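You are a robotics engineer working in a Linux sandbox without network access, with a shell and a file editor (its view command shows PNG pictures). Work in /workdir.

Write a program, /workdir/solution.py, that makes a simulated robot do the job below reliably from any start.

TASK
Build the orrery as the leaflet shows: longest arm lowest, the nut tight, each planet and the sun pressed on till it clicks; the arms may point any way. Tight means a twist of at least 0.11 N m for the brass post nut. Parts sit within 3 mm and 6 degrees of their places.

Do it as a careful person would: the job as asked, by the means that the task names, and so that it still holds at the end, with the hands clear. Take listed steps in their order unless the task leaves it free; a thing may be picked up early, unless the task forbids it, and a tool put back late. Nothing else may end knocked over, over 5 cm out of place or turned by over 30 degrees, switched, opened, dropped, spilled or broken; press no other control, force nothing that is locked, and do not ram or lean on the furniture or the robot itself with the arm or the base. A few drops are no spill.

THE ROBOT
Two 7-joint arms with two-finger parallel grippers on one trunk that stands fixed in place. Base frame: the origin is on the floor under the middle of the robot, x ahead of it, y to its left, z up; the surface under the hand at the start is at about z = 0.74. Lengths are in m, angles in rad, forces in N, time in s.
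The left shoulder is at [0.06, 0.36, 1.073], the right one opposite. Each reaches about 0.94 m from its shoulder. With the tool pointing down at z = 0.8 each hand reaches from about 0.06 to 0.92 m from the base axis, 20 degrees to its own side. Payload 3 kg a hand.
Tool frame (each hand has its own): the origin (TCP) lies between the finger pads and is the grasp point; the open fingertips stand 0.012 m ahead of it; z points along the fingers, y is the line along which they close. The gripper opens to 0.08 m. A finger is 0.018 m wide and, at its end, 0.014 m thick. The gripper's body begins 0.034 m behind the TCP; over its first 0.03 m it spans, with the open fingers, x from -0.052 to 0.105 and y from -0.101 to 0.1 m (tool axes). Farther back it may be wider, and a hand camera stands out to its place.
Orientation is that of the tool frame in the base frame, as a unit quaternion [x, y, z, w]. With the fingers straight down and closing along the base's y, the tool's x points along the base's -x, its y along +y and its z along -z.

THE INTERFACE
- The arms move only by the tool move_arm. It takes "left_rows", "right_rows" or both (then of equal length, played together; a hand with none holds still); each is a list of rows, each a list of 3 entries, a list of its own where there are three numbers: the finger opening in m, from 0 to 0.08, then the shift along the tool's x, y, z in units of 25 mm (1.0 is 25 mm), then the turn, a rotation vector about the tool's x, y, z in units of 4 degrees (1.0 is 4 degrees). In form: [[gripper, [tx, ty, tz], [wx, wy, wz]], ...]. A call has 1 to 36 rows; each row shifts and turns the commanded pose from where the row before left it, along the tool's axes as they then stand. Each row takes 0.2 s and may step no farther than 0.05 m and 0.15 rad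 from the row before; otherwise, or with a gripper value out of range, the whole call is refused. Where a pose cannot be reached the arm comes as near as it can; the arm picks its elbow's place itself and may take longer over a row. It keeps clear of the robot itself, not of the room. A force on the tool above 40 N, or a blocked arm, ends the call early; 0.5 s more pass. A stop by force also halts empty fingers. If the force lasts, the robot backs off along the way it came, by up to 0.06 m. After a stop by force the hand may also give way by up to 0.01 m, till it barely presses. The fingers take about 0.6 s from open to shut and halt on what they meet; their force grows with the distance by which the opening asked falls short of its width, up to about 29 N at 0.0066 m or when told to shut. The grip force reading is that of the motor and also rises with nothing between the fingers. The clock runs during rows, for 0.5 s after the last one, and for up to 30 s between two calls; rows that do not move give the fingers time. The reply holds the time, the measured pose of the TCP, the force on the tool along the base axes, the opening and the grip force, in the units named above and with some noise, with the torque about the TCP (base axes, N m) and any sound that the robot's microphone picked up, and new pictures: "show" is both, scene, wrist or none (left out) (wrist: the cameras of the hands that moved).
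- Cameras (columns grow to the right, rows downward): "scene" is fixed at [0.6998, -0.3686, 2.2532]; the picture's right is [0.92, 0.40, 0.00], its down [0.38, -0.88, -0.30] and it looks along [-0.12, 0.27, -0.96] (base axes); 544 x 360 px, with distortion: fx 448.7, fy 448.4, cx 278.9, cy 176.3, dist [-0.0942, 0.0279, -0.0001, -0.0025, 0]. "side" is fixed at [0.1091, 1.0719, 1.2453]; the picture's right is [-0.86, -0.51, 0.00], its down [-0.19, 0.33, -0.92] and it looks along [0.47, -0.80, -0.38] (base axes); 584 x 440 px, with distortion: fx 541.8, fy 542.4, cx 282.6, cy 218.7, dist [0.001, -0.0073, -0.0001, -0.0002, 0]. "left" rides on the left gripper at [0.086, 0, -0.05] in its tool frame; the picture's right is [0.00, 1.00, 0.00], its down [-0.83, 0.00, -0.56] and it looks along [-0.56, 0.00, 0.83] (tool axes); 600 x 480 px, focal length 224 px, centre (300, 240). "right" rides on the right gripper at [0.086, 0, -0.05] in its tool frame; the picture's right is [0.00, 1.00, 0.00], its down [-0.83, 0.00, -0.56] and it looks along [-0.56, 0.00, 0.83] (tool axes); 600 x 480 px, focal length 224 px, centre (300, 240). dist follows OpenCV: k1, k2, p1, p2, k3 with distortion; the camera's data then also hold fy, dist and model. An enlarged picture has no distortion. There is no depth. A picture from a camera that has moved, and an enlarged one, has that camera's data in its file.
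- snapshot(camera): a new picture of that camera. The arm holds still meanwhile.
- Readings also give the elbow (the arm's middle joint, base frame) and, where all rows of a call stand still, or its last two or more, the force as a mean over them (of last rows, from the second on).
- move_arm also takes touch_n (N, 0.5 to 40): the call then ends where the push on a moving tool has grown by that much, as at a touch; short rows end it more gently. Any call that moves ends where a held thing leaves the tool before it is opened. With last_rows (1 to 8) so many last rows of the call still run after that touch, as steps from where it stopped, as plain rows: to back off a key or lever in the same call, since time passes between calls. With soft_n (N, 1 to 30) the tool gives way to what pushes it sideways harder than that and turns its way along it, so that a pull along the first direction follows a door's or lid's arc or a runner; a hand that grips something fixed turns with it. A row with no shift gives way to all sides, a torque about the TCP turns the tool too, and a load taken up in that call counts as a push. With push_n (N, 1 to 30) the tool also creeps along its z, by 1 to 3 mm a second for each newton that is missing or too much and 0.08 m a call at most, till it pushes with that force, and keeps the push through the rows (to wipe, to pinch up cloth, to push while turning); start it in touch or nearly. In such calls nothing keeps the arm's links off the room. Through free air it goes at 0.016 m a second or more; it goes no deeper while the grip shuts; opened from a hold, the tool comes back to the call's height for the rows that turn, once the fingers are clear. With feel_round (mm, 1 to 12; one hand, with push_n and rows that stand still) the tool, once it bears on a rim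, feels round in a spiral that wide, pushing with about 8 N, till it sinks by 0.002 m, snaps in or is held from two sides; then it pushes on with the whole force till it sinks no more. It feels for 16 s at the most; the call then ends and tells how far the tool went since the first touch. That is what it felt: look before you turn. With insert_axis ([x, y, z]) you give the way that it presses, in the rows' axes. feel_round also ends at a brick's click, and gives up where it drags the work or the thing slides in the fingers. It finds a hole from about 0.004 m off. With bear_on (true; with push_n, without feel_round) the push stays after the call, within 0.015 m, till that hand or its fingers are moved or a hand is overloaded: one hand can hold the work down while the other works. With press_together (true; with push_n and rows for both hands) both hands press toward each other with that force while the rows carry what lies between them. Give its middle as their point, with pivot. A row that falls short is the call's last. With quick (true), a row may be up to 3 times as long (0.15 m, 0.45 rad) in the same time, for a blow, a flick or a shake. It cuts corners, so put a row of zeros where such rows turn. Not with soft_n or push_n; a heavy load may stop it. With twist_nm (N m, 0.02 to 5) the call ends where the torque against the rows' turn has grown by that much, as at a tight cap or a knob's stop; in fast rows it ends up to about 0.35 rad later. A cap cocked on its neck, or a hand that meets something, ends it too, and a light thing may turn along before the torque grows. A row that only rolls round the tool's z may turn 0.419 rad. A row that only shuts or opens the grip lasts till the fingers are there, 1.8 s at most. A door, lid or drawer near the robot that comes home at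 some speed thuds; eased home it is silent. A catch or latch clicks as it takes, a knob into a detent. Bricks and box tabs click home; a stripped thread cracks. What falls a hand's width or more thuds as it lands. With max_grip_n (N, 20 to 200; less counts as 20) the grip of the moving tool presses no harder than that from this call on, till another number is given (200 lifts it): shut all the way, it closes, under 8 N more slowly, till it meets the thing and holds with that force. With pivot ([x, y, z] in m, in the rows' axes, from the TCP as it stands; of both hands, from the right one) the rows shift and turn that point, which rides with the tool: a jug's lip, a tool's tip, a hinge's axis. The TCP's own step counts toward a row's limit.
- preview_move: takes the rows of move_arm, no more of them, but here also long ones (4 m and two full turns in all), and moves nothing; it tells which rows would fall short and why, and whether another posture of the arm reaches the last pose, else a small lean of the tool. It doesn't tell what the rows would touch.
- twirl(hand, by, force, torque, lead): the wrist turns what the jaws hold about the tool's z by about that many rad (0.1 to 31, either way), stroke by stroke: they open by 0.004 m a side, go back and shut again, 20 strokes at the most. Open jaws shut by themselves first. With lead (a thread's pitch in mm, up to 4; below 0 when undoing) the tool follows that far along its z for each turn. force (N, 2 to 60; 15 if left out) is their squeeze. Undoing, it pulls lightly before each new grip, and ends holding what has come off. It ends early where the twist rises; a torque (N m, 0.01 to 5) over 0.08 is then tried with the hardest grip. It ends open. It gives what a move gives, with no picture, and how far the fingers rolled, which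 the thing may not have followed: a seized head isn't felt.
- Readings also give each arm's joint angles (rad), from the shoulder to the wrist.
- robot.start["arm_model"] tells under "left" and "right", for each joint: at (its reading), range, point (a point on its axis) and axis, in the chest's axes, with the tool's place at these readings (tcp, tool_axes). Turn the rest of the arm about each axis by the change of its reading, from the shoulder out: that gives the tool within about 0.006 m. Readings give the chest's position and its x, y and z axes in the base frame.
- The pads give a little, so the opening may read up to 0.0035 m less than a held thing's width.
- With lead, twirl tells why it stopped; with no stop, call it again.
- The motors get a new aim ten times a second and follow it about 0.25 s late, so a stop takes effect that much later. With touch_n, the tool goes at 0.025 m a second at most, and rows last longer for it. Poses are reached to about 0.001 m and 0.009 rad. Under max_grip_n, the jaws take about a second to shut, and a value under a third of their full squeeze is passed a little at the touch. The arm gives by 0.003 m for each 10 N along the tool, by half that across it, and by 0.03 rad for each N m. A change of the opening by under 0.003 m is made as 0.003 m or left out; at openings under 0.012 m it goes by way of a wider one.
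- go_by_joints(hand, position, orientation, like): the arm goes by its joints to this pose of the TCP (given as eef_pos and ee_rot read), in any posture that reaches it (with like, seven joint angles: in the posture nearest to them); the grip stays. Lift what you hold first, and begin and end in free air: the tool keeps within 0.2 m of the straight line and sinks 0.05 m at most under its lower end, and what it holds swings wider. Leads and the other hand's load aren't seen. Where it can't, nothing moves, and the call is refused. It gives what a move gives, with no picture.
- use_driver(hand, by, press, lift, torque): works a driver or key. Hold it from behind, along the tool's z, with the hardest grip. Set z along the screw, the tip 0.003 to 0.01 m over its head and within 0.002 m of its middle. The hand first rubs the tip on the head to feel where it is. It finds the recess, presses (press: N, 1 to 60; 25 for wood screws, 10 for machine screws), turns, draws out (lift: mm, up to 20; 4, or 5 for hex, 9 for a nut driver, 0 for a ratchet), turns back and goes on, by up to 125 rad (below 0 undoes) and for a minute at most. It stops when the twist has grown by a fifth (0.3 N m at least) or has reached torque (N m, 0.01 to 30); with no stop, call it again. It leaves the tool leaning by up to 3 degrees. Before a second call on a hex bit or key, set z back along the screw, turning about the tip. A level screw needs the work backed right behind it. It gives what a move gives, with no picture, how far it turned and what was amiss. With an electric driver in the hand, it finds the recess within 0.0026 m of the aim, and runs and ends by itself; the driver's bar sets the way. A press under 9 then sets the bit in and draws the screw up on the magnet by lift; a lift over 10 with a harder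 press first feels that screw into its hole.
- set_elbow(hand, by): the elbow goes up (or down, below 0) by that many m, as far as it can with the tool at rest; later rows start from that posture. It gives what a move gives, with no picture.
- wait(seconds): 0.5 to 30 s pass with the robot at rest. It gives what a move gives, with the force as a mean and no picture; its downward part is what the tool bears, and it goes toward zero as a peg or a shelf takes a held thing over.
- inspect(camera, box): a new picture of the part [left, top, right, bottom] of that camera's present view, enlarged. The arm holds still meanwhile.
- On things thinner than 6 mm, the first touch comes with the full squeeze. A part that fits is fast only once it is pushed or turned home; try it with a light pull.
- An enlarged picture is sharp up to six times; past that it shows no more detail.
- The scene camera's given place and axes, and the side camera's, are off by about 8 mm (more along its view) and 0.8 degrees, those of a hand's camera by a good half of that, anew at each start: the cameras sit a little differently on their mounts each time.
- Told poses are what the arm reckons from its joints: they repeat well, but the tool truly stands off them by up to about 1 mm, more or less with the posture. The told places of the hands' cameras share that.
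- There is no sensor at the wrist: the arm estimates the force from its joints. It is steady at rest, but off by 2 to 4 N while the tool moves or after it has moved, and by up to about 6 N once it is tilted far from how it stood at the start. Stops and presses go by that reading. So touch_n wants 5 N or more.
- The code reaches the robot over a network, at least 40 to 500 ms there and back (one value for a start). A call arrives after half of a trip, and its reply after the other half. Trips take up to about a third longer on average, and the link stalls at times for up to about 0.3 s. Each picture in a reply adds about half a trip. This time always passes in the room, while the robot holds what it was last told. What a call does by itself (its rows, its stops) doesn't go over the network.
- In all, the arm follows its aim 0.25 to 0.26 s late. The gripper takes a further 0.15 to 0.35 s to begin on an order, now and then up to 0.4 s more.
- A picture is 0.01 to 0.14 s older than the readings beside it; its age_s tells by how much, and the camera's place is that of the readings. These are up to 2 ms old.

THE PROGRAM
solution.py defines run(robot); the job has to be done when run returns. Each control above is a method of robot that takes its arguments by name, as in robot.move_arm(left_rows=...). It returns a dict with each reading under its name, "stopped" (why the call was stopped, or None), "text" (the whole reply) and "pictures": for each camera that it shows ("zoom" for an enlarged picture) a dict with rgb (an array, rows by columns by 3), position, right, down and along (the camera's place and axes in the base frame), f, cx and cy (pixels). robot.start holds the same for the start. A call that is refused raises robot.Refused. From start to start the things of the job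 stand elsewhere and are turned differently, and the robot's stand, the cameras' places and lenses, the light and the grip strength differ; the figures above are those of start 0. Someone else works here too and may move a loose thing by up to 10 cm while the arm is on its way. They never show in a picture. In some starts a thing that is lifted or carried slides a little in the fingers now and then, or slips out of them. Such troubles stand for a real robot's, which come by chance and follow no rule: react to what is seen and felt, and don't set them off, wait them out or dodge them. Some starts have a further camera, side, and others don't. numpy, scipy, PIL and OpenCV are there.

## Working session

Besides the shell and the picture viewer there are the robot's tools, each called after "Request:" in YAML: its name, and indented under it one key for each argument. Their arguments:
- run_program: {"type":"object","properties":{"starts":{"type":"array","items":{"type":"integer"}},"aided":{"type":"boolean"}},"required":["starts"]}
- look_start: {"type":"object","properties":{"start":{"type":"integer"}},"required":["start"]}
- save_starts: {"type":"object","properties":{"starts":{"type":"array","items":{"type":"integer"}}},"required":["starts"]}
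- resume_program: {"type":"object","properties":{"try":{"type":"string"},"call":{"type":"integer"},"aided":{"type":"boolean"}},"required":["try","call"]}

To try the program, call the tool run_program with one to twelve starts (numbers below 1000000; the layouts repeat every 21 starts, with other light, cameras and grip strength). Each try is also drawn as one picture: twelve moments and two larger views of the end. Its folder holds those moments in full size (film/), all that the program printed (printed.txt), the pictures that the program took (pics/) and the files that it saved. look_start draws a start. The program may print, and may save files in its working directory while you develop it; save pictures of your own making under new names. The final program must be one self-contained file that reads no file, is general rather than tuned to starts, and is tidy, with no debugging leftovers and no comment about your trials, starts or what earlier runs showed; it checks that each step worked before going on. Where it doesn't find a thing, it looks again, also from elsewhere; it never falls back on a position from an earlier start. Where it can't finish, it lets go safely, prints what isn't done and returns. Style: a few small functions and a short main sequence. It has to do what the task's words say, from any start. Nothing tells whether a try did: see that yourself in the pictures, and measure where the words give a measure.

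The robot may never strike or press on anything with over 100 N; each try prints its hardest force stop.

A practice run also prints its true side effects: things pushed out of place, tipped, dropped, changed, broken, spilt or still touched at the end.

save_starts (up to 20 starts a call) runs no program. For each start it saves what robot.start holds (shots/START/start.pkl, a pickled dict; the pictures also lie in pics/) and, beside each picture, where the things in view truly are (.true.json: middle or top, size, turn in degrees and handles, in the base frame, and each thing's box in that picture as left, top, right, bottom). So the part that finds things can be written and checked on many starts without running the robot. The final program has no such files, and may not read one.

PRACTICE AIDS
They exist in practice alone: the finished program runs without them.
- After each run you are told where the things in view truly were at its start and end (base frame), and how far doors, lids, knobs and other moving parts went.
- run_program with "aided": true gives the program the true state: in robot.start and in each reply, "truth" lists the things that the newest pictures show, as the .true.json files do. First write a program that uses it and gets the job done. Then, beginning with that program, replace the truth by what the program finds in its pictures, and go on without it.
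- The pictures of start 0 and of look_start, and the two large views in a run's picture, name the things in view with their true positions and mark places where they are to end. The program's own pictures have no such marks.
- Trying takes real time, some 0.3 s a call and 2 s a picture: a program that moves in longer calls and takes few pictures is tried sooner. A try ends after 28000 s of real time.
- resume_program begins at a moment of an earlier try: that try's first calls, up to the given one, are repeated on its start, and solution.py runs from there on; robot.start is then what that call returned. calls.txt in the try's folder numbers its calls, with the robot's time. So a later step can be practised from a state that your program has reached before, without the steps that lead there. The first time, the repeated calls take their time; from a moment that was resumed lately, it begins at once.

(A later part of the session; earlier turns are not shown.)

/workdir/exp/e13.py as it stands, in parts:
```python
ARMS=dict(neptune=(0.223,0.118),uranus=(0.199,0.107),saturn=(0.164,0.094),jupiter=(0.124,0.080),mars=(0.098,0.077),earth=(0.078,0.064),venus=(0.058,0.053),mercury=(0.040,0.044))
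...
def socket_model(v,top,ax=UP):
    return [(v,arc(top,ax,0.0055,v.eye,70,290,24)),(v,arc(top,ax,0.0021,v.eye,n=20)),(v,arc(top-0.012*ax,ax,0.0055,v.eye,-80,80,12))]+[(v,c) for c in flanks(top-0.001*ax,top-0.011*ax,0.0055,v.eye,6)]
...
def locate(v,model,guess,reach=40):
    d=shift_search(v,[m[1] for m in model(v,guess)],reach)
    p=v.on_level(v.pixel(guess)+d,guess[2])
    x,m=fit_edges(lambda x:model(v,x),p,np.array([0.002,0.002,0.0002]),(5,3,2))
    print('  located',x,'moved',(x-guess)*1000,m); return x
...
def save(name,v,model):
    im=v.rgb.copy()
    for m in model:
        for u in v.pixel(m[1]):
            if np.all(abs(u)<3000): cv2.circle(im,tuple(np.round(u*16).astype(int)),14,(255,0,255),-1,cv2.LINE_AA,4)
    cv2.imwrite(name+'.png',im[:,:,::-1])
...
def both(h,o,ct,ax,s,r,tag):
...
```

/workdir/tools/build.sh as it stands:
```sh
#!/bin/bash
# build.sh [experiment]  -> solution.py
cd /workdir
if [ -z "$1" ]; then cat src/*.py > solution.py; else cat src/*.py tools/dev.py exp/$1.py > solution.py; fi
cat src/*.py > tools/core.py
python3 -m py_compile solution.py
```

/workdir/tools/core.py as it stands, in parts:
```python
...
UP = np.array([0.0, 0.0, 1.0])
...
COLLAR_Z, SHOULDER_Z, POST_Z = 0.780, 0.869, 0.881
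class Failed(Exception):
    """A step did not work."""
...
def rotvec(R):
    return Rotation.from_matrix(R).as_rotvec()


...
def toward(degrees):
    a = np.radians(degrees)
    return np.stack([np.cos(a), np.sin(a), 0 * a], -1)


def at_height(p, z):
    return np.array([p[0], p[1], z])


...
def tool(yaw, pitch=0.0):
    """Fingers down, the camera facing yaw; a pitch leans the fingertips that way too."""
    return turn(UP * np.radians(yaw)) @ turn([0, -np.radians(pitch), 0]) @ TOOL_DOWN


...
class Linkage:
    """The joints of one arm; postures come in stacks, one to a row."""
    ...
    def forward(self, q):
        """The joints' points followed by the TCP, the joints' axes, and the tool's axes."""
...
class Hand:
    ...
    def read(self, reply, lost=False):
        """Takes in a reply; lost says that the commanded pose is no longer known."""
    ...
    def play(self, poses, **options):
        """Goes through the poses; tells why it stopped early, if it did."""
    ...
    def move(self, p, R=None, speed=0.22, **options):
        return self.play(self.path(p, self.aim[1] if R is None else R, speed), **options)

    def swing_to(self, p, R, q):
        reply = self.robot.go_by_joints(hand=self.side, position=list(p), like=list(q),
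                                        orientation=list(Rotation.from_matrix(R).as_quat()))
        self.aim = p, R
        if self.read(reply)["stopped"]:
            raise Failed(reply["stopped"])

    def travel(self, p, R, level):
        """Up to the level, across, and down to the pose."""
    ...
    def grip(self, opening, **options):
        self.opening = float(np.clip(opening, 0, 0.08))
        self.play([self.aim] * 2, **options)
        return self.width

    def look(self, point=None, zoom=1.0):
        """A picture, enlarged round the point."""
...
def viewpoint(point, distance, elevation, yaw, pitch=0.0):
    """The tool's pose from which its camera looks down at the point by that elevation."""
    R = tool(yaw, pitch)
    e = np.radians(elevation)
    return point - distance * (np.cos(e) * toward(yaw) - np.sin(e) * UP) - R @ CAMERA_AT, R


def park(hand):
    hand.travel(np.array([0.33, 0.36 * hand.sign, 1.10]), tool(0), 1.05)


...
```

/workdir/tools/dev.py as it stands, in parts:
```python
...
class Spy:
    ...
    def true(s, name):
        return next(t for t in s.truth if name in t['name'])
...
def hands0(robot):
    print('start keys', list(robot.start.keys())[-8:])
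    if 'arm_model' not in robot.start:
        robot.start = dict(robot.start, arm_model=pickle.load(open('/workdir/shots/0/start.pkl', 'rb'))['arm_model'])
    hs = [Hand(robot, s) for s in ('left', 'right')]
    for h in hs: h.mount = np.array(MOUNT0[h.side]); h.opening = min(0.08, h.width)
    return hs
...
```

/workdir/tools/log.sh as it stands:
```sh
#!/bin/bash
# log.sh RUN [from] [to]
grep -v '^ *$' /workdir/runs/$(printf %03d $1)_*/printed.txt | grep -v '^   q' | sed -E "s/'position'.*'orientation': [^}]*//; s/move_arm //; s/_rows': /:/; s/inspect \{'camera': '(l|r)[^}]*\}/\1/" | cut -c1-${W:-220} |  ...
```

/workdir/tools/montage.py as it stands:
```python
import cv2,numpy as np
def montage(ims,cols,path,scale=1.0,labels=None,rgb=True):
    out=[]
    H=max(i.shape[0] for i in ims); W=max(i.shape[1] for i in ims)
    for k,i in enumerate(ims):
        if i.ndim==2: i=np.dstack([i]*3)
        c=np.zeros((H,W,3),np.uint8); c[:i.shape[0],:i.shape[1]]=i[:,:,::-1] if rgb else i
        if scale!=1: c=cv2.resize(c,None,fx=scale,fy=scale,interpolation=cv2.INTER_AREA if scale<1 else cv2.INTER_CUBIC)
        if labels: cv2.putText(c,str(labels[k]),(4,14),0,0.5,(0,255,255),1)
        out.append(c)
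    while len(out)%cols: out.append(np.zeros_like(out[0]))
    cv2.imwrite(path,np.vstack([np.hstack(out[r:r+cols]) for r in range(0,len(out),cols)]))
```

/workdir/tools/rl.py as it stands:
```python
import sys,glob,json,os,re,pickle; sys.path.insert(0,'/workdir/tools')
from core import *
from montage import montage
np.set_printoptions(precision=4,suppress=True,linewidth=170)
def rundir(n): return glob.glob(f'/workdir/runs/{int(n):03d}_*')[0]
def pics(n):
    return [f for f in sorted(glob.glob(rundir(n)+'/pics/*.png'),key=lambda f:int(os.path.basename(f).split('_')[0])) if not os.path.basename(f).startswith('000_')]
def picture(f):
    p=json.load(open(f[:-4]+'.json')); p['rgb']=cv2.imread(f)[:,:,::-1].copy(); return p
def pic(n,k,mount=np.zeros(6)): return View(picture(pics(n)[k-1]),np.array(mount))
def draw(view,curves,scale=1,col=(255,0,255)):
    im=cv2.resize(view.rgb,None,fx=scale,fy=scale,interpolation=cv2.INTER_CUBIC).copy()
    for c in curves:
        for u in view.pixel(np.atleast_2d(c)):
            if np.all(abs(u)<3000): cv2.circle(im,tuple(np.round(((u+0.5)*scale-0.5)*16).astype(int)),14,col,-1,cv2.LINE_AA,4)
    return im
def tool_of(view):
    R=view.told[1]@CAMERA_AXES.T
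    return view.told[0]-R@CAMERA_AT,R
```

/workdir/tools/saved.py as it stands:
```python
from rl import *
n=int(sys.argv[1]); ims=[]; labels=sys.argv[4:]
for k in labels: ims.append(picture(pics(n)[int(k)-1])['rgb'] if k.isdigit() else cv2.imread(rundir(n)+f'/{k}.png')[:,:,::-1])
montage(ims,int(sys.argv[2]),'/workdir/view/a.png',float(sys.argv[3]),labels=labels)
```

View /workdir/view/a.png

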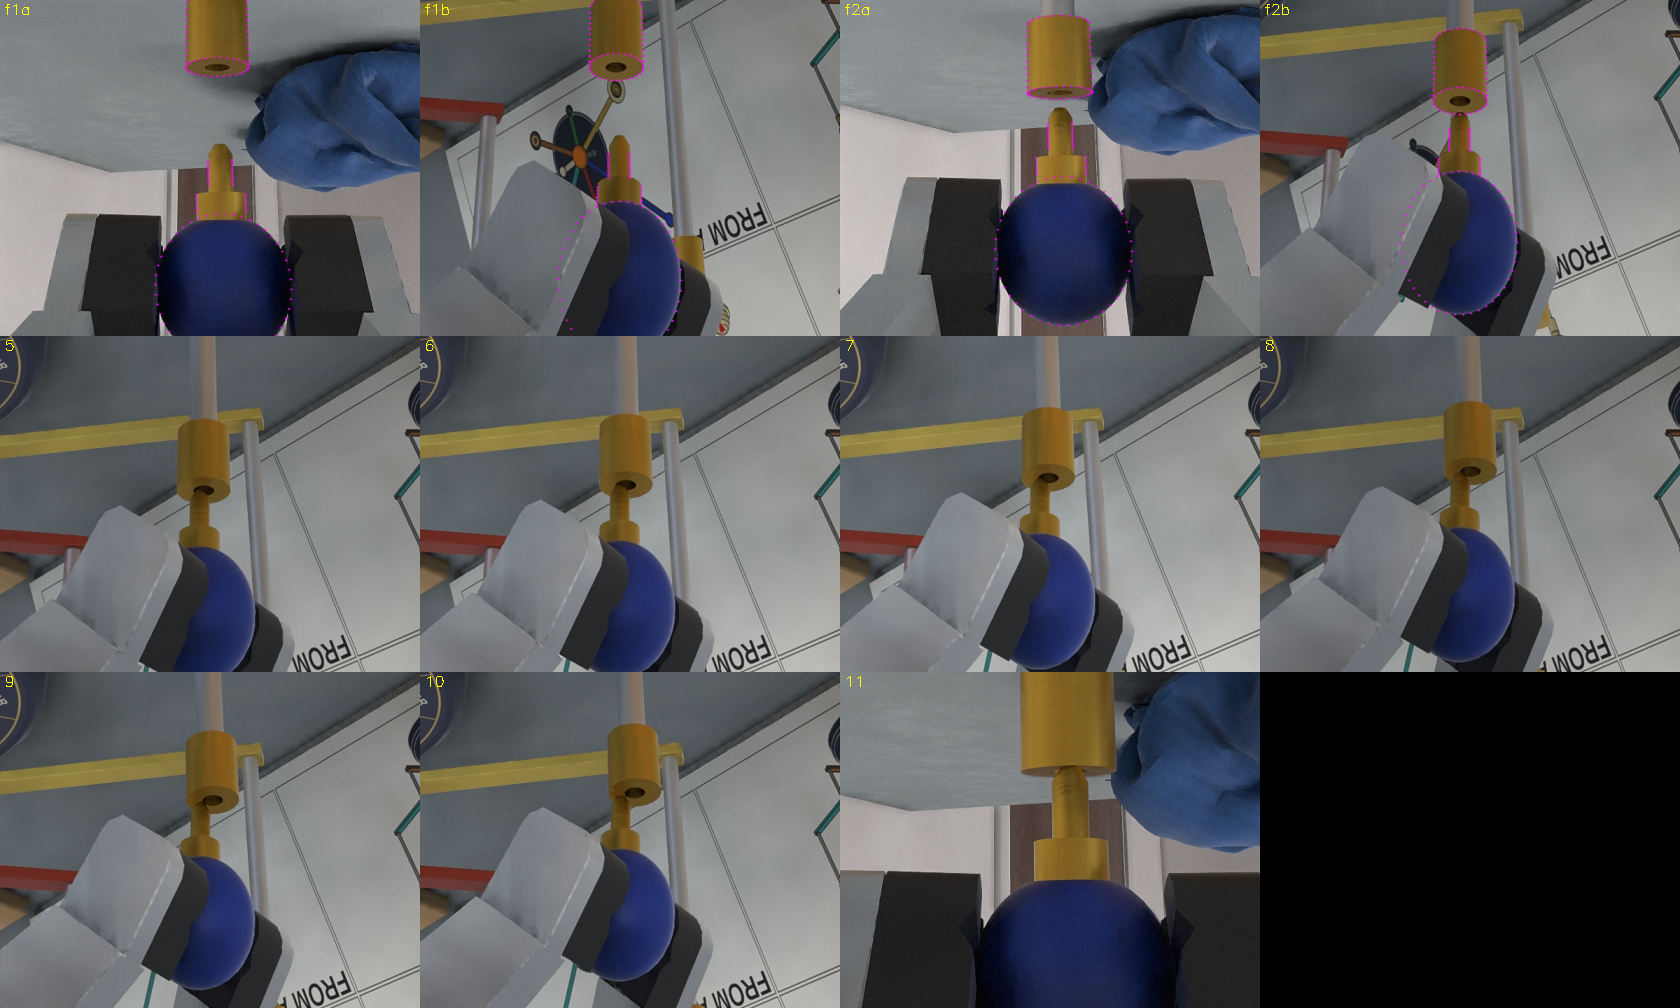

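```bash
cd /workdir
cat > tools/ik1.py <<'E'
from rl import *
st=pickle.load(open('/workdir/shots/0/start.pkl','rb'))
L=Linkage(st,'left'); print(L.limits, L.zero); print(L.points); print(L.axes)
def solve(L,p,R,q,fix=True):
    q=q.copy()
    for _ in range(40):
        points,axes,now=L.forward(q)
        miss=np.hstack([p-points[:,7],0.2*rotvec(R@now.transpose(0,2,1))])
        slope=np.concatenate([np.cross(axes,points[:,7:]-points[:,:7]),0.2*axes],2)
        if fix: slope[:,2]=0
        step=np.linalg.solve(slope@slope.transpose(0,2,1)+1e-4*np.eye(7),slope@miss[...,None])[...,0]
        q=q+step/np.maximum(1,abs(step).max(1,keepdims=True)/0.4)
        q=np.clip(q,L.limits[0]+0.1,L.limits[1]-0.1)
    return q,norm(miss,axis=1)<0.001
rng=np.random.default_rng(0)
for p in ([0.48,0.3,0.86],[0.48,0.08,0.87],[0.3,0.08,0.86],[0.68,0.08,0.87],[0.68,0.3,0.86]):
  print(p)
  for pitch in (34,60,90,-34,-60,-90):
    row=''
    for a in range(-180,180,15):
        R=tool(a,pitch) if pitch>0 else tool(a+180,pitch)
        n=60; q=rng.uniform(L.limits[0],L.limits[1],(n,7)); q[:,0]=0.3; q[:,1]=0; q[:,3]=2; q[:,2]=np.repeat([0,0.5,-0.5],20)
        q,ok=solve(L,np.tile(p,(n,1)),np.tile(R,(n,1,1)),q)
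        ok&=abs(q[:,4])<2.0
        row+=' '+''.join(c if ok[k*20:k*20+20].any() else '.' for k,c in enumerate('0+-'))
    print(f'{pitch:4d}',row)
print('    ',''.join(f'{a:4d}' for a in range(-180,180,15)))
E
cd tools; time python3 ik1.py
```

```text
[[-2.8623 -1.7279 -2.8623  0.1047 -2.8623 -0.576  -3.6477]
 [ 2.8623  1.7279  2.8623  3.0369  2.8623  3.1241  2.0769]] [ 0.5051  0.0293  0.1421  2.2183 -0.0056  0.8947  0.651 ]
[[0.0603 0.36   1.073 ]
 [0.0603 0.36   1.073 ]
 [0.0684 0.3555 1.3889]
 [0.1342 0.3058 1.3865]
 [0.4139 0.0935 1.2104]
 [0.4139 0.0935 1.2104]
 [0.4839 0.0403 1.1033]
 [0.4839 0.0403 1.0033]]
[[ 0.      0.     -1.    ]
 [ 0.4839  0.8751  0.    ]
 [-0.0257  0.0142 -0.9996]
 [ 0.6029  0.7978 -0.0042]
 [-0.6205  0.4722  0.6261]
 [ 0.6056  0.7958  0.0001]
 [ 0.0002 -0.0003  1.    ]]
[0.48, 0.3, 0.86]
  34  0+- 0+- 0+- 0+- 0+- 0+- 0+- 0+- 0+- 0+- ... ... ... ... ..- ... ... ... ... ... .+. 0+. 0+- 0+-
  60  0+- 0+- 0+- 0+- 0+- 0+- 0+- 0+- 0+- ... ... ... ... ... ... 0+- 0+. .+. .+. 0+. 0+. 0+. 0+- 0+-
  90  0+- 0+- 0+- 0+- 0+- 0+- 0+- 0+- 0+- .+. ... ... ... ... ..- 0+- 0+- 0+- 0+. 0+. 0+. 0+. 0+. 0+-
 -34  0+- 0+- 0+- 0+- 0+- 0+- 0+- 0+- 0+- 0+- ... ... ... ..- 0+- 0+- 0+- 0+- 0+- 0+- 0+- 0+- 0+- 0+-
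 -60  0+- 0+- 0+- 0+- 0+- 0+- 0+- 0+- 0+- ... ... ... ... ... ... 0+- 0+- 0+- 0+- 0+- 0+- 0+- 0+- 0+-
 -90  0+- 0+- 0+- 0+- 0+- 0+- 0+- 0+- 0+- .+. ... ... ... ... ..- 0+- 0+- 0+- 0+- 0+- 0+- 0+- 0+- 0+-
[0.48, 0.08, 0.87]
  34  0+- 0+- 0+- 0+- 0+- 0+- 0+- 0+- 0+- 0+- 0+- 0.- 0.- ... ... ... ... ... .+. 0+. 0+. 0+- 0+- 0+-
  60  0+- 0+- 0+- 0+- 0+- 0+- 0+- 0+. ... ... ... ... ... ... ... ... ... .+. .+. 0+. 0+. 0+- 0+- 0+-
  90  0+- 0+- 0+- 0+- 0+- 0+- 0+- .+. ... ... ... ... ... 0.- 0+- 0+. .+. .+. .+. .+. 0+. 0+. 0+. 0+-
 -34  0+- 0+- 0+- 0+- 0+- 0+- 0+- 0+- 0+- 0+- 0.- 0+- 0+- 0+- 0+- 0+- 0+- 0+- 0+- 0+- 0+- 0+- 0+- 0+-
 -60  0+- 0+- 0+- 0+- 0+- 0+- 0+- 0+. ... ... ... ... ... 0+- 0+- 0+- 0+- 0+- 0+- 0+- 0+- 0+- 0+- 0+-
 -90  0+- 0+- 0+- 0+- 0+- 0+- 0+- .+. ... ... ... ... ... 0.- 0+- 0+- 0+- 0+- 0+- 0+- 0+- 0+- 0+. 0+-
[0.3, 0.08, 0.86]
  34  0+- 0+- 0+- 0+- 0+- 0+- 0+- ... ... ... ... ... ..- ... ... ... ... .+. 0+- 0+- 0+- 0+- 0+- 0+-
  60  0+- 0+- 0+- 0+- 0+- 0+- ... ... ... ... ... ... 0+- 0+- 0+- 0+. 0+. 0+. 0+- 0+- 0+- 0+- 0+- 0+-
  90  0+- 0+- 0+- 0+- 0+- 0+- 0+- ... ... ... ... 0.- 0+- 0+- 0+- 0+- 0+. 0+. 0+. 0+. 0+- 0+- 0+- 0+-
 -34  0+- 0+- 0+- 0+- 0+- 0+- 0+- ... ... ... ... 0+- 0+- 0+- 0+- 0+- 0+- 0+- 0+- 0+- 0+- 0+- 0+- 0+-
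 -60  0+- 0+- 0+- 0+- 0+- 0+- ... ... ... ... ... ... 0+- 0+- 0+- 0+- 0+- 0+- 0+- 0+- 0+- 0+- 0+- 0+-
 -90  0+- 0+- 0+- 0+- 0+- 0+- 0+- ... ... ... ... 0.- 0+- 0+- 0+- 0+- 0+- 0+- 0+- 0+- 0+- 0+- 0+- 0+-
[0.68, 0.08, 0.87]
  34  0+- 0+- 0+- 0+- 0+- 0+- 0+- 0+- 0+- 0+- 0+- 0+- 0+- 0+- 0+- 0.- ..- ... ... ... .+. 0+. ... ...
  60  ... ... ... 0+- 0+- 0+- 0+- 0+- 0+. ... ... ... ... ... ... ... ... ... ... ... ... ... ... ...
  90  ... ... ... ... 0+- 0+- 0+- 0+. ... ... ... ... ... ... ... ... ... ... ... ... ... ... ... ...
 -34  0+- 0+- 0+- 0+- 0+- 0+- 0+- 0+- 0+- 0.- .+- 0+. 0+- 0+- 0+- 0+- 0+- 0+- 0+- 0+- 0+- 0+- ... ...
 -60  ... ... ... 0+- 0+- 0+- 0+- 0+- 0+. ... ... ... ... 0.- 0+- 0+- 0+- 0+- 0+- ... ... ... ... ...
 -90  ... ... ... ... 0+- 0+- 0+- 0+. ... ... ... ... ... ... 0.- 0+- 0+- 0+- ... ... ... ... ... ...
[0.68, 0.3, 0.86]
  34  0+- 0+- 0+- 0+- 0+- 0+- 0+- 0+- 0+- 0+- 0+- 0+- 0+- 0+- 0+- 0.- ..- ..- ... ... ... .+. 0+. 0+-
  60  ... ... ... 0+- 0+- 0+- 0+- 0+- 0+- 0+. ... ... ... ... ... ... ... ... ... ... ... ... ... ...
  90  ... ... ... ... 0+- 0+- 0+- 0+- 0+. ... ... ... ... ... ... 0.- ... ... ... ... ... ... ... ...
 -34  0+- 0+- 0+- 0+- 0+- 0+- 0+- 0+- 0+- 0+- 0+- 0+- 0+- 0+- 0+- 0+- 0+- 0+- 0+- 0+- 0+- 0+- 0+- 0+-
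 -60  ... ... ... 0+- 0+- 0+- 0+- 0+- 0+- 0+. ... ... ... ... ... 0+- 0+- 0+- 0+- 0+- 0+- 0+- ... ...
 -90  ... ... ... ... 0+- 0+- 0+- 0+- 0+. ... ... ... ... ... ... 0.- 0+- 0+- 0+- 0+- ... ... ... ...
     -180-165-150-135-120-105 -90 -75 -60 -45 -30 -15   0  15  30  45  60  75  90 105 120 135 150 165
real	0m13.744s
user	0m13.849s
sys	0m0.068s
```

```bash
cd /workdir; cat >> exp/common2.txt <<'E'
def ik(L,p,R,near=None):
    rng=np.random.default_rng(0); n=80; q=rng.uniform(L.limits[0],L.limits[1],(n,7)); q[:,0]=0.3*L.sign; q[:,1]=0; q[:,2]=0; q[:,3]=2
    for _ in range(40):
        points,axes,now=L.forward(q)
        miss=np.hstack([p-points[:,7],0.2*rotvec(R@now.transpose(0,2,1))])
        slope=np.concatenate([np.cross(axes,points[:,7:]-points[:,:7]),0.2*axes],2); slope[:,2]=0
        step=np.linalg.solve(slope@slope.transpose(0,2,1)+1e-4*np.eye(7),slope@miss[...,None])[...,0]
        q=np.clip(q+step/np.maximum(1,abs(step).max(1,keepdims=True)/0.4),L.limits[0]+0.1,L.limits[1]-0.1)
    q=q[(norm(miss,axis=1)<0.001)]
    if not len(q): raise Failed('no ik')
    return q[np.argmin(abs(q[:,4]) if near is None else norm(q-near,axis=1))]
def goto(h,p,R):
    q=ik(h.linkage,p,R); print('q',q); h.swing_to(p,R,q)
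E
python3 - <<'E'
s=open('/workdir/exp/e13.txt').read()
open('/workdir/exp/common3.txt','w').write(s[:s.index('def go(')])
E
cat > exp/e15.txt <<'E'
def go(robot):
    L,h=hands0(robot); h.opening=0; r=0.0105
    s=np.array([0.4791,0.2994,0.8978]); c=np.array([0.4791,0.2991,0.922]); ct=h.axes.T@(c-h.at); ax=h.axes.T@-UP; tip=ct+(r+0.011)*ax
    h.move(h.aim[0]+0.004*UP,speed=0.02)
    L.move(L.at+np.array([-0.03,0.04,0.03])); L.grip(0.025)
    R=tool(80,-90); g=s-0.032*UP
    goto(L,g-0.08*R[:,2]+0.05*UP,R); L.move(g-0.03*R[:,2],speed=0.08)
    v=L.look(s,5); sl=locate(v,socket_model,s,40); save('h0',v,socket_model(v,sl))
    L.move(sl-0.032*UP,speed=0.02); L.look(s,4); L.grip(0)
    v=L.look(s,4); L.look()
    ct,ax,s=both(h,L,ct,ax,s,r,'f1'); tip=ct+(r+0.011)*ax
    e=s-(h.at+h.axes@tip); 
    h.move(h.aim[0]+e+0.0005*UP,speed=0.005)
    for k in range(12):
        h.move(h.aim[0]-0.0012*UP,speed=0.01); print('PRESS',(h.at+h.axes@tip-s)*1000,h.force,h.reply['left_contact_force'],h.reply['left_eef_pos']); h.look(s-0.001*k*UP,6)
        if 'heard' in h.reply['text']: break
    L.look(s,4)
E
cat exp/common2.txt exp/common3.txt exp/e15.txt > exp/e15.py; tools/build.sh e15
```

```text
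(no output)
```

Request:
resume_program:
  try: "032_start0"
  call: 312
  aided: true

```text
start 0: the program ran to its end; ended at 637 s after 39 calls; force stops 0; side effects: orrery neptune arm is still touched; orrery neptune is still touched; picture: runs/033_start0/film.png
truly, at the start (base frame, m): orrery stand middle [0.478, 0.077, 0.811], turned -23.0 degrees; blue neptune arm middle [0.48, 0.342, 0.808], turned 0.0 degrees; teal uranus arm middle [0.468, -0.102, 0.802], turned 0.0 degrees; yellow saturn arm middle [0.71, 0.603, 0.787], turned -2.0 degrees; brown jupiter arm middle [0.575, -0.152, 0.789], turned 180.0 degrees; red mars arm middle [0.357, 0.478, 0.787], turned -40.0 degrees; green earth arm middle [0.324, -0.009, 0.772], turned 99.0 degrees; white venus arm middle [0.522, 0.252, 0.767], turned -135.0 degrees; grey mercury arm middle [0.534, -0.315, 0.771], turned -87.0 degrees; cream planet ring middle [0.623, -0.272, 0.76], turned -90.0 degrees; blue neptune ball middle [0.706, -0.306, 0.748], turned -32.0 degrees; teal uranus ball middle [0.429, 0.276, 0.749], turned -105.0 degrees; yellow saturn ball middle [0.334, -0.271, 0.758], turned 147.0 degrees; brown jupiter ball middle [0.718, 0.487, 0.753], turned -49.0 degrees; red mars ball middle [0.536, -0.401, 0.746], turned -143.0 degrees; green earth ball middle [0.395, 0.402, 0.756], turned 90.0 degrees
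truly, at the end (base frame, m): orrery stand middle [0.478, 0.077, 0.811], turned -23.0 degrees; blue neptune arm middle [0.478, 0.184, 0.839], turned 90.0 degrees; teal uranus arm middle [0.481, -0.02, 0.843], turned -89.0 degrees; yellow saturn arm middle [0.532, 0.134, 0.847], turned 48.0 degrees; brown jupiter arm middle [0.519, 0.034, 0.852], turned -47.0 degrees; red mars arm middle [0.52, 0.095, 0.861], turned 25.0 degrees; green earth arm middle [0.514, 0.07, 0.866], turned -11.0 degrees; white venus arm middle [0.488, 0.1, 0.873], turned 69.0 degrees; grey mercury arm middle [0.485, 0.061, 0.879], turned -68.0 degrees; cream planet ring middle [0.623, -0.272, 0.76], turned -90.0 degrees; blue neptune ball middle [0.478, 0.299, 0.905], turned -111.0 degrees; teal uranus ball middle [0.429, 0.276, 0.749], turned -105.0 degrees; yellow saturn ball middle [0.334, -0.271, 0.758], turned 147.0 degrees; brown jupiter ball middle [0.718, 0.487, 0.753], turned -49.0 degrees; red mars ball middle [0.536, -0.401, 0.746], turned -143.0 degrees; green earth ball middle [0.396, 0.401, 0.756], turned 99.0 degrees
 pic17 inspect {'camera': 'right', 'box': [254, 238, 354, 318]} 
#37 t=636.7 move_arm {'right_rows': 1} [0.477, 0.2948, 0.9132] F [0.7, 0.2, 5.2] w 0.0195 29.1 ['heard: snap']
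PRESS [ 0.0941  1.0632 -8.9621] [0.7 0.2 5.2] [1.7, 6.3, -3.6] [0.4777, 0.2988, 0.8644]
#38 pic18 inspect {'camera': 'right', 'box': [253, 243, 353, 323]} 
#39 pic19 inspect {'camera': 'left', 'box': [231, 248, 381, 368]}
```

```bash
cd /workdir; W=300 tools/log.sh 33; ls runs/033_start0/pics/*.png | wc -l
```

```text
start keys ['right_joint angles', 'right_elbow', 'chest position', 'chest axes', '6.00 times; it has an f, cx and cy of its own', 'truth', 'pictures', 'arm_model']
#1 t=607.8 {'right:2} [0.4774, 0.2938, 0.929] F [-1.0, 1.0, -2.3] w 0.0195 29.1 
#2 t=608.8 {'left:2} [0.3765, 0.4285, 0.9794] F [0.8, 0.9, -0.7] w 0.0798 0.1 
#3 t=610.7 {'left:2} [0.3766, 0.4285, 0.9799] F [0.2, 0.8, -1.2] w 0.0252 0.0 
q [-0.4829  0.5597  0.      2.0923  0.9726  1.8623  0.3992]
#4 t=613.6 go_by_joints {'hand': 'left', } [0.4935, 0.3781, 0.9158] F [2.9, 3.3, 1.5] w 0.0252 0.0 
#5 t=615.2 {'left:5} [0.4845, 0.3283, 0.8653] F [0.8, 5.4, -1.4] w 0.0252 0.1 
#6 pic1 l 
  located [0.4781 0.2986 0.8977] moved [-0.971  -0.7848 -0.0631] 0.9558823529411765
#7 t=617.8 {'left:8} [0.4779, 0.2989, 0.8655] F [1.0, 5.0, -1.4] w 0.0252 0.0 
#8 pic2 l 
#9 t=619.6 {'left:2} [0.4779, 0.2987, 0.8656] F [1.5, 5.2, -1.6] w 0.0052 29.1 
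#10 pic3 l 
#11 pic4 snapshot {'camera': 'left'} ['taken']
#12 pic5 r 
#13 pic6 l 
shift [ 25.5 -10.5]
FIT 0.5284442505581589 c [0.479  0.299  0.9263] moved [-0.1547  0.2486  0.1529] axis [-0.0002  0.0083 -1.    ] s [0.4787 0.2993 0.8979] shift [19.4492 -9.1204] tip-s [ 0.3745 -0.0232  6.81  ]
#14 t=623.0 {'right:7} [0.4769, 0.2942, 0.9227] F [0.4, 1.1, -2.6] w 0.0195 28.8 
#15 t=623.9 {'right:1} [0.4769, 0.2942, 0.9222] F [0.1, 1.7, -1.9] w 0.0195 28.5 
PRESS [-0.0858  0.4117  0.0205] [ 0.1  1.7 -1.9] [1.5, 5.1, -1.4] [0.4779, 0.2987, 0.8655]
#16 pic7 r 
#17 t=625.1 {'right:1} [0.4769, 0.2943, 0.9211] F [0.4, 1.2, -0.5] w 0.0195 29.4 
PRESS [-0.0858  0.5117 -1.0795] [ 0.4  1.2 -0.5] [1.4, 5.2, -1.6] [0.4779, 0.2988, 0.8653]
#18 pic8 r 
#19 t=626.3 {'right:1} [0.4769, 0.2942, 0.9203] F [0.6, 1.1, 0.7] w 0.0195 28.8 
PRESS [-0.0567  0.3729 -1.8862] [0.6 1.1 0.7] [1.5, 5.4, -1.6] [0.4779, 0.2988, 0.8652]
#20 pic9 r 
#21 t=627.4 {'right:1} [0.4769, 0.2942, 0.9201] F [0.7, 0.7, 1.6] w 0.0195 28.7 
PRESS [-0.0567  0.3729 -2.0862] [0.7 0.7 1.6] [1.4, 5.5, -1.6] [0.4779, 0.2989, 0.865]
#22 pic10 r 
#23 t=628.6 {'right:1} [0.477, 0.2945, 0.9195] F [0.2, 0.9, 2.6] w 0.0195 29.1 
PRESS [ 0.0542  0.7375 -2.6708] [0.2 0.9 2.6] [1.6, 5.7, -1.5] [0.4777, 0.299, 0.865]
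#24 pic11 r 
#25 t=629.7 {'right:1} [0.4771, 0.2946, 0.919] F [-0.1, 0.2, 4.4] w 0.0195 28.9 
PRESS [ 0.1941  0.8632 -3.1621] [-0.1  0.2  4.4] [1.9, 6.0, -1.5] [0.4778, 0.2991, 0.8648]
#26 pic12 r 
#27 t=630.9 {'right:1} [0.4771, 0.2945, 0.9181] F [-0.5, -0.5, 5.1] w 0.0195 28.2 
PRESS [ 0.1542  0.7375 -4.0708] [-0.5 -0.5  5.1] [2.4, 6.1, -2.9] [0.4779, 0.2992, 0.8647]
#28 pic13 r 
#29 t=632.1 {'right:1} [0.4767, 0.2945, 0.9178] F [0.8, 1.2, 5.8] w 0.0195 29.5 
PRESS [-0.166   0.7889 -4.3533] [0.8 1.2 5.8] [1.2, 6.3, -3.0] [0.4776, 0.2992, 0.8646]
#30 pic14 r 
#31 t=633.2 {'right:1} [0.477, 0.2946, 0.9171] F [-0.9, -0.4, 6.7] w 0.0195 28.8 
PRESS [ 0.0542  0.8375 -5.0708] [-0.9 -0.4  6.7] [2.7, 6.7, -4.5] [0.4779, 0.2991, 0.864]
#32 pic15 r 
#33 t=634.5 {'right:1} [0.4767, 0.2945, 0.917] F [0.6, 0.5, 7.5] w 0.0195 29.3 
PRESS [-0.166   0.7889 -5.1533] [0.6 0.5 7.5] [1.7, 6.7, -4.8] [0.4777, 0.299, 0.864]
#34 pic16 r 
#35 t=635.6 {'right:1} [0.4772, 0.2949, 0.9162] F [0.0, -0.2, 8.2] w 0.0195 29.5 
PRESS [ 0.3049  1.2276 -5.9466] [ 0.  -0.2  8.2] [1.6, 6.8, -6.1] [0.4778, 0.2991, 0.8637]
#36 pic17 r 
#37 t=636.7 {'right:1} [0.477, 0.2948, 0.9132] F [0.7, 0.2, 5.2] w 0.0195 29.1 ['heard: snap']
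PRESS [ 0.0941  1.0632 -8.9621] [0.7 0.2 5.2] [1.7, 6.3, -3.6] [0.4777, 0.2988, 0.8644]
#38 pic18 r 
#39 pic19 l 
20
```

```bash
cd /workdir/tools; python3 saved.py 33 5 0.6 h0 3 4 5 f1a f1b 8 9 10 11 12 13 14 15 16 17 18 19 20
```

```text
(no output)
```

View /workdir/view/a.png

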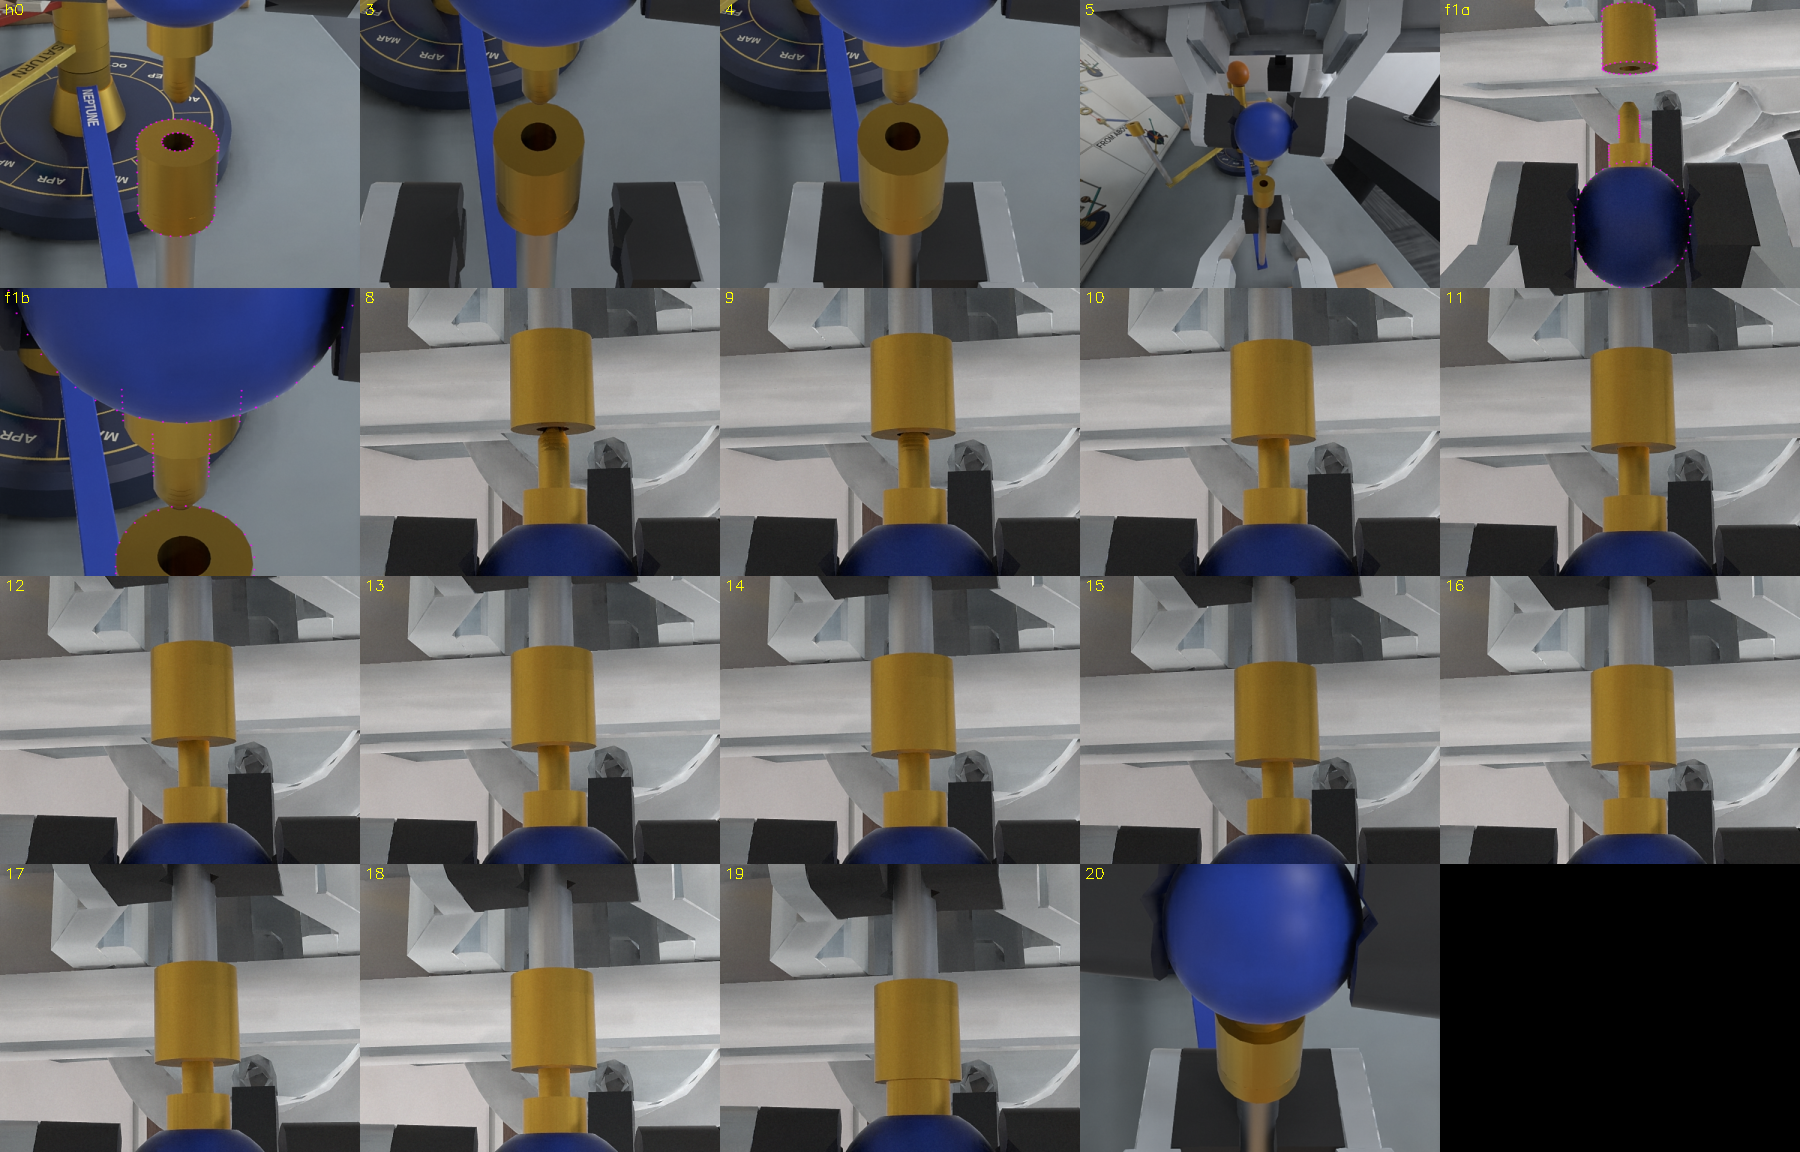

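```bash
cd /workdir
cat > exp/e16.txt <<'E'
def yaws(robot):
    robot.snapshot(camera='scene'); print('YAWS',[(t['name'].split()[1],t['yaw']) for t in robot.truth if t['name'].endswith(' arm')],[t for t in robot.truth if 'stand' in t['name']])
def swivel(robot,h,name,a0,a1,post):
    ln,ht=ARMS[name]; z=0.897
    h.travel(at_height(post+ln*toward(a0),0.93),tool(0),1.0); h.grip(0.02); h.move(at_height(h.at,z),speed=0.05,touch_n=8)
    n=int(abs(a1-a0)*np.pi/180*ln/0.008)+1
    h.play([(at_height(post+ln*toward(a),z),tool(a-a0)) for a in np.linspace(a0,a1,n+1)[1:]])
    h.move(at_height(h.at,1.0)); park(h); yaws(robot)
def go(robot):
    L,h=hands0(robot); post=np.array([0.4783,0.0765,POST_Z])
    h.grip(0.035); h.move(h.at-0.03*h.axes[:,2]+0.05*UP); park(h)
    L.grip(0.025); L.move(L.at-0.05*L.axes[:,2]); L.move(at_height(L.at,1.0)); park(L); yaws(robot)
    swivel(robot,h,'uranus',-89,-150,post)
    swivel(robot,L,'saturn',48,130,post)
    swivel(robot,h,'jupiter',-47,-110,post)
E
cat exp/common2.txt exp/common3.txt exp/e16.txt > exp/e16.py; tools/build.sh e16; tail -1 runs/033_start0/calls.txt
```

```text
351 637.2 s inspect
```

Request:
resume_program:
  try: "033_start0"
  call: 351
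  aided: true

```text
start 0: the program ran to its end; ended at 711 s after 37 calls; force stops 0; side effects: none; picture: runs/034_start0/film.png
truly, at the start (base frame, m): orrery stand middle [0.478, 0.077, 0.811], turned -23.0 degrees; blue neptune arm middle [0.48, 0.342, 0.808], turned 0.0 degrees; teal uranus arm middle [0.468, -0.102, 0.802], turned 0.0 degrees; yellow saturn arm middle [0.71, 0.603, 0.787], turned -2.0 degrees; brown jupiter arm middle [0.575, -0.152, 0.789], turned 180.0 degrees; red mars arm middle [0.357, 0.478, 0.787], turned -40.0 degrees; green earth arm middle [0.324, -0.009, 0.772], turned 99.0 degrees; white venus arm middle [0.522, 0.252, 0.767], turned -135.0 degrees; grey mercury arm middle [0.534, -0.315, 0.771], turned -87.0 degrees; cream planet ring middle [0.623, -0.272, 0.76], turned -90.0 degrees; blue neptune ball middle [0.706, -0.306, 0.748], turned -32.0 degrees; teal uranus ball middle [0.429, 0.276, 0.749], turned -105.0 degrees; yellow saturn ball middle [0.334, -0.271, 0.758], turned 147.0 degrees; brown jupiter ball middle [0.718, 0.487, 0.753], turned -49.0 degrees; red mars ball middle [0.536, -0.401, 0.746], turned -143.0 degrees; green earth ball middle [0.395, 0.402, 0.756], turned 90.0 degrees
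truly, at the end (base frame, m): orrery stand middle [0.478, 0.077, 0.811], turned -23.0 degrees; blue neptune arm middle [0.475, 0.185, 0.837], turned 92.0 degrees; teal uranus arm middle [0.486, -0.018, 0.845], turned -85.0 degrees; yellow saturn arm middle [0.43, 0.14, 0.847], turned 127.0 degrees; brown jupiter arm middle [0.532, 0.098, 0.852], turned 21.0 degrees; red mars arm middle [0.476, 0.122, 0.862], turned 93.0 degrees; green earth arm middle [0.498, 0.107, 0.867], turned 57.0 degrees; white venus arm middle [0.461, 0.096, 0.873], turned 133.0 degrees; grey mercury arm middle [0.495, 0.076, 0.88], turned -5.0 degrees; cream planet ring middle [0.623, -0.272, 0.76], turned -90.0 degrees; blue neptune ball middle [0.472, 0.301, 0.902], turned -110.0 degrees; teal uranus ball middle [0.429, 0.276, 0.749], turned -105.0 degrees; yellow saturn ball middle [0.334, -0.271, 0.758], turned 147.0 degrees; brown jupiter ball middle [0.718, 0.487, 0.753], turned -49.0 degrees; red mars ball middle [0.536, -0.401, 0.746], turned -143.0 degrees; green earth ball middle [0.396, 0.401, 0.756], turned 99.0 degrees
302, -0.3599, 1.0995] F [-0.4, 0.3, -1.9] w 0.0205 0.1 
#37 pic4 snapshot {'camera': 'scene'} ['taken']
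YAWS [('neptune', 92.0), ('uranus', -85.0), ('saturn', 127.0), ('jupiter', 21.0), ('mars', 93.0), ('earth', 57.0), ('venus', 133.0), ('mercury', -5.0)] [{'name': 'orrery stand', 'centre': [0.478, 0.077, 0.811], 'size': [0.15, 0.15, 0.141], 'yaw': -23.0, 'tilt': 0, 'foot_top_z': [0.74, 0.881]}]
```

```bash
cd /workdir; W=400 tools/log.sh 34
```

```text
start keys ['right_joint angles', 'right_elbow', 'chest position', 'chest axes', '4.00 times; it has an f, cx and cy of its own', 'truth', 'pictures', 'arm_model']
#1 t=639.6 {'right:2} [0.477, 0.2941, 0.914] F [0.4, 0.8, -2.8] w 0.0356 0.0 
#2 t=640.7 {'right:2} [0.4712, 0.2766, 0.983] F [-0.1, 1.3, -2.3] w 0.0356 0.0 
#3 t=641.8 {'right:2} [0.471, 0.2777, 1.0504] F [0.1, 1.2, -0.7] w 0.0356 0.0 
#4 t=644.9 go_by_joints {'hand': 'right', } [0.3297, -0.36, 1.0997] F [-0.8, 1.8, -1.0] w 0.0356 0.0 
#5 t=646.4 {'left:2} [0.4779, 0.2986, 0.8654] F [3.0, 4.7, 0.7] w 0.0252 0.1 
#6 t=647.5 {'left:2} [0.4865, 0.3471, 0.8671] F [2.5, 3.0, -1.6] w 0.0252 0.0 
#7 t=648.9 {'left:4} [0.4864, 0.3471, 1.0015] F [2.3, 5.6, -2.9] w 0.0252 0.0 
#8 t=650.0 {'left:2} [0.4866, 0.3468, 1.0507] F [0.3, 3.0, -1.1] w 0.0252 0.1 
#9 t=652.8 go_by_joints {'hand': 'left', } [0.3304, 0.3598, 1.1005] F [-0.6, 0.4, -3.2] w 0.0252 0.1 
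#10 pic1 snapshot {'camera': 'scene'} ['taken']
YAWS [('neptune', 90.0), ('uranus', -89.0), ('saturn', 48.0), ('jupiter', -47.0), ('mars', 25.0), ('earth', -11.0), ('venus', 69.0), ('mercury', -68.0)] [{'name': 'orrery stand', 'centre': [0.478, 0.077, 0.811], 'size': [0.15, 0.15, 0.141], 'yaw': -23.0, 'tilt': 0, 'foot_top_z': [0.74, 0.881]}]
#11 t=655.4 go_by_joints {'hand': 'right', } [0.4819, -0.1222, 1.0002] F [-1.3, -2.0, -1.8] w 0.0356 0.1 
#12 t=656.4 {'right:2} [0.482, -0.1219, 0.9303] F [-0.2, 0.0, -1.6] w 0.0356 0.0 
#13 t=657.9 {'right:2} [0.4819, -0.1221, 0.9298] F [-0.1, -0.1, -2.1] w 0.0205 0.1 
#14 t=660.0 {'right:4, 'touch_n': 8} [0.482, -0.1218, 0.8973] F [-0.3, 0.6, -1.1] w 0.0205 0.0 
#15 t=666.1 {'right:27} [0.306, -0.0224, 0.8968] F [0.8, 0.0, -1.9] w 0.0205 0.0 
#16 t=667.3 {'right:3} [0.3051, -0.0219, 1.0004] F [0.8, 1.5, -2.0] w 0.0205 0.1 
#17 t=668.4 {'right:2} [0.3057, -0.0221, 1.0503] F [-0.8, -1.5, -2.5] w 0.0205 0.0 
#18 t=671.9 go_by_joints {'hand': 'right', } [0.3296, -0.3598, 1.0999] F [0.3, 1.0, -1.6] w 0.0205 0.1 
#19 pic2 snapshot {'camera': 'scene'} ['taken']
YAWS [('neptune', 90.0), ('uranus', -89.0), ('saturn', 48.0), ('jupiter', -47.0), ('mars', 25.0), ('earth', -11.0), ('venus', 69.0), ('mercury', -68.0)] [{'name': 'orrery stand', 'centre': [0.478, 0.077, 0.811], 'size': [0.15, 0.15, 0.141], 'yaw': -23.0, 'tilt': 0, 'foot_top_z': [0.74, 0.881]}]
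#20 t=674.9 go_by_joints {'hand': 'left', } [0.5883, 0.1981, 0.9997] F [0.3, -0.2, -1.0] w 0.0252 0.1 
#21 t=676.0 {'left:2} [0.588, 0.1985, 0.9304] F [0.3, 0.7, -0.9] w 0.0252 0.1 
#22 t=677.5 {'left:2} [0.588, 0.1985, 0.9302] F [1.0, 0.7, -1.6] w 0.02 0.1 
#23 t=679.5 {'left:4, 'touch_n': 8} [0.5881, 0.1991, 0.8969] F [1.2, 0.1, 0.5] w 0.02 0.1 
#24 t=686.3 {'left:30} [0.3728, 0.202, 0.8969] F [1.3, 0.8, -0.6] w 0.0203 0.5 
#25 t=687.6 {'left:3} [0.3725, 0.2023, 1.0006] F [0.4, 1.1, -2.3] w 0.02 0.0 
#26 t=688.6 {'left:2} [0.3727, 0.2019, 1.05] F [2.8, 2.0, -2.9] w 0.02 0.0 
#27 t=692.0 go_by_joints {'hand': 'left', } [0.3303, 0.3594, 1.0996] F [1.8, -1.4, -1.0] w 0.02 0.1 
#28 pic3 snapshot {'camera': 'scene'} ['taken']
YAWS [('neptune', 92.0), ('uranus', -85.0), ('saturn', 127.0), ('jupiter', 21.0), ('mars', 93.0), ('earth', 57.0), ('venus', 133.0), ('mercury', -5.0)] [{'name': 'orrery stand', 'centre': [0.478, 0.077, 0.811], 'size': [0.15, 0.15, 0.141], 'yaw': -23.0, 'tilt': 0, 'foot_top_z': [0.74, 0.881]}]
#29 t=695.9 go_by_joints {'hand': 'right', } [0.5621, -0.015, 0.9995] F [-0.6, -1.2, -1.6] w 0.0205 0.1 
#30 t=697.0 {'right:2} [0.5627, -0.0147, 0.9304] F [0.6, -0.1, -0.9] w 0.0205 0.1 
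#31 t=698.9 {'right:2} [0.5633, -0.0146, 0.9303] F [0.3, 0.4, -1.5] w 0.0205 0.1 
#32 t=700.8 {'right:4, 'touch_n': 8} [0.5639, -0.0148, 0.8971] F [0.3, 0.1, -1.7] w 0.0205 0.1 
#33 t=705.1 {'right:18} [0.4366, -0.0399, 0.8967] F [0.1, -1.4, -2.1] w 0.0205 0.0 
#34 t=706.4 {'right:3} [0.437, -0.0399, 1.0006] F [-0.3, 0.5, -1.5] w 0.0205 0.0 
#35 t=707.5 {'right:2} [0.4375, -0.0396, 1.0497] F [-0.7, 0.4, -2.3] w 0.0205 0.1 
#36 t=710.8 go_by_joints {'hand': 'right', } [0.3302, -0.3599, 1.0995] F [-0.4, 0.3, -1.9] w 0.0205 0.1 
#37 pic4 snapshot {'camera': 'scene'} ['taken']
YAWS [('neptune', 92.0), ('uranus', -85.0), ('saturn', 127.0), ('jupiter', 21.0), ('mars', 93.0), ('earth', 57.0), ('venus', 133.0), ('mercury', -5.0)] [{'name': 'orrery stand', 'centre': [0.478, 0.077, 0.811], 'size': [0.15, 0.15, 0.141], 'yaw': -23.0, 'tilt': 0, 'foot_top_z': [0.74, 0.881]}]
```

```bash
cd /workdir
cat > exp/e17.txt <<'E'
def go(robot):
    L,h=hands0(robot); post=np.array([0.4783,0.0765,POST_Z]); park(L); h.grip(0)
    robot.snapshot(camera='scene')
    for name,z in (('mars',0.9005),('mercury',0.9005),('earth',0.8985)):
        ln,ht=ARMS[name]; a=robot.true(name+' arm')['yaw']; d=toward(a); s=at_height(post+ln*d,z)
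        R=tool(a if name!='mercury' else a+180)
        h.travel(s+0.02*UP+0.002*d,R,0.99); h.move(s+0.0125*UP+0.002*d,speed=0.01); p0=h.at.copy(); f0=h.force.copy()
        for k in range(16):
            h.move(h.aim[0]-0.0012*UP+d*0.0012*ht/ln*(0.7 if k>0 else 0),speed=0.01); df=h.force-f0
            print('S',name,'down %.1f out %.1f Fz %.1f Fr %.1f'%((p0-h.at)[2]*1000,(h.at-p0)@d*1000,df[2],df@d))
            if df[2]>15: break
        h.move(p0,speed=0.02); h.move(at_height(h.at,0.99))
    park(h); robot.snapshot(camera='scene'); print([(t['name'].split()[1],t['yaw'],t['tilt']) for t in robot.truth if t['name'].endswith(' arm')])
E
cat exp/common2.txt exp/common3.txt exp/e17.txt > exp/e17.py; tools/build.sh e17
```

```text
(no output)
```

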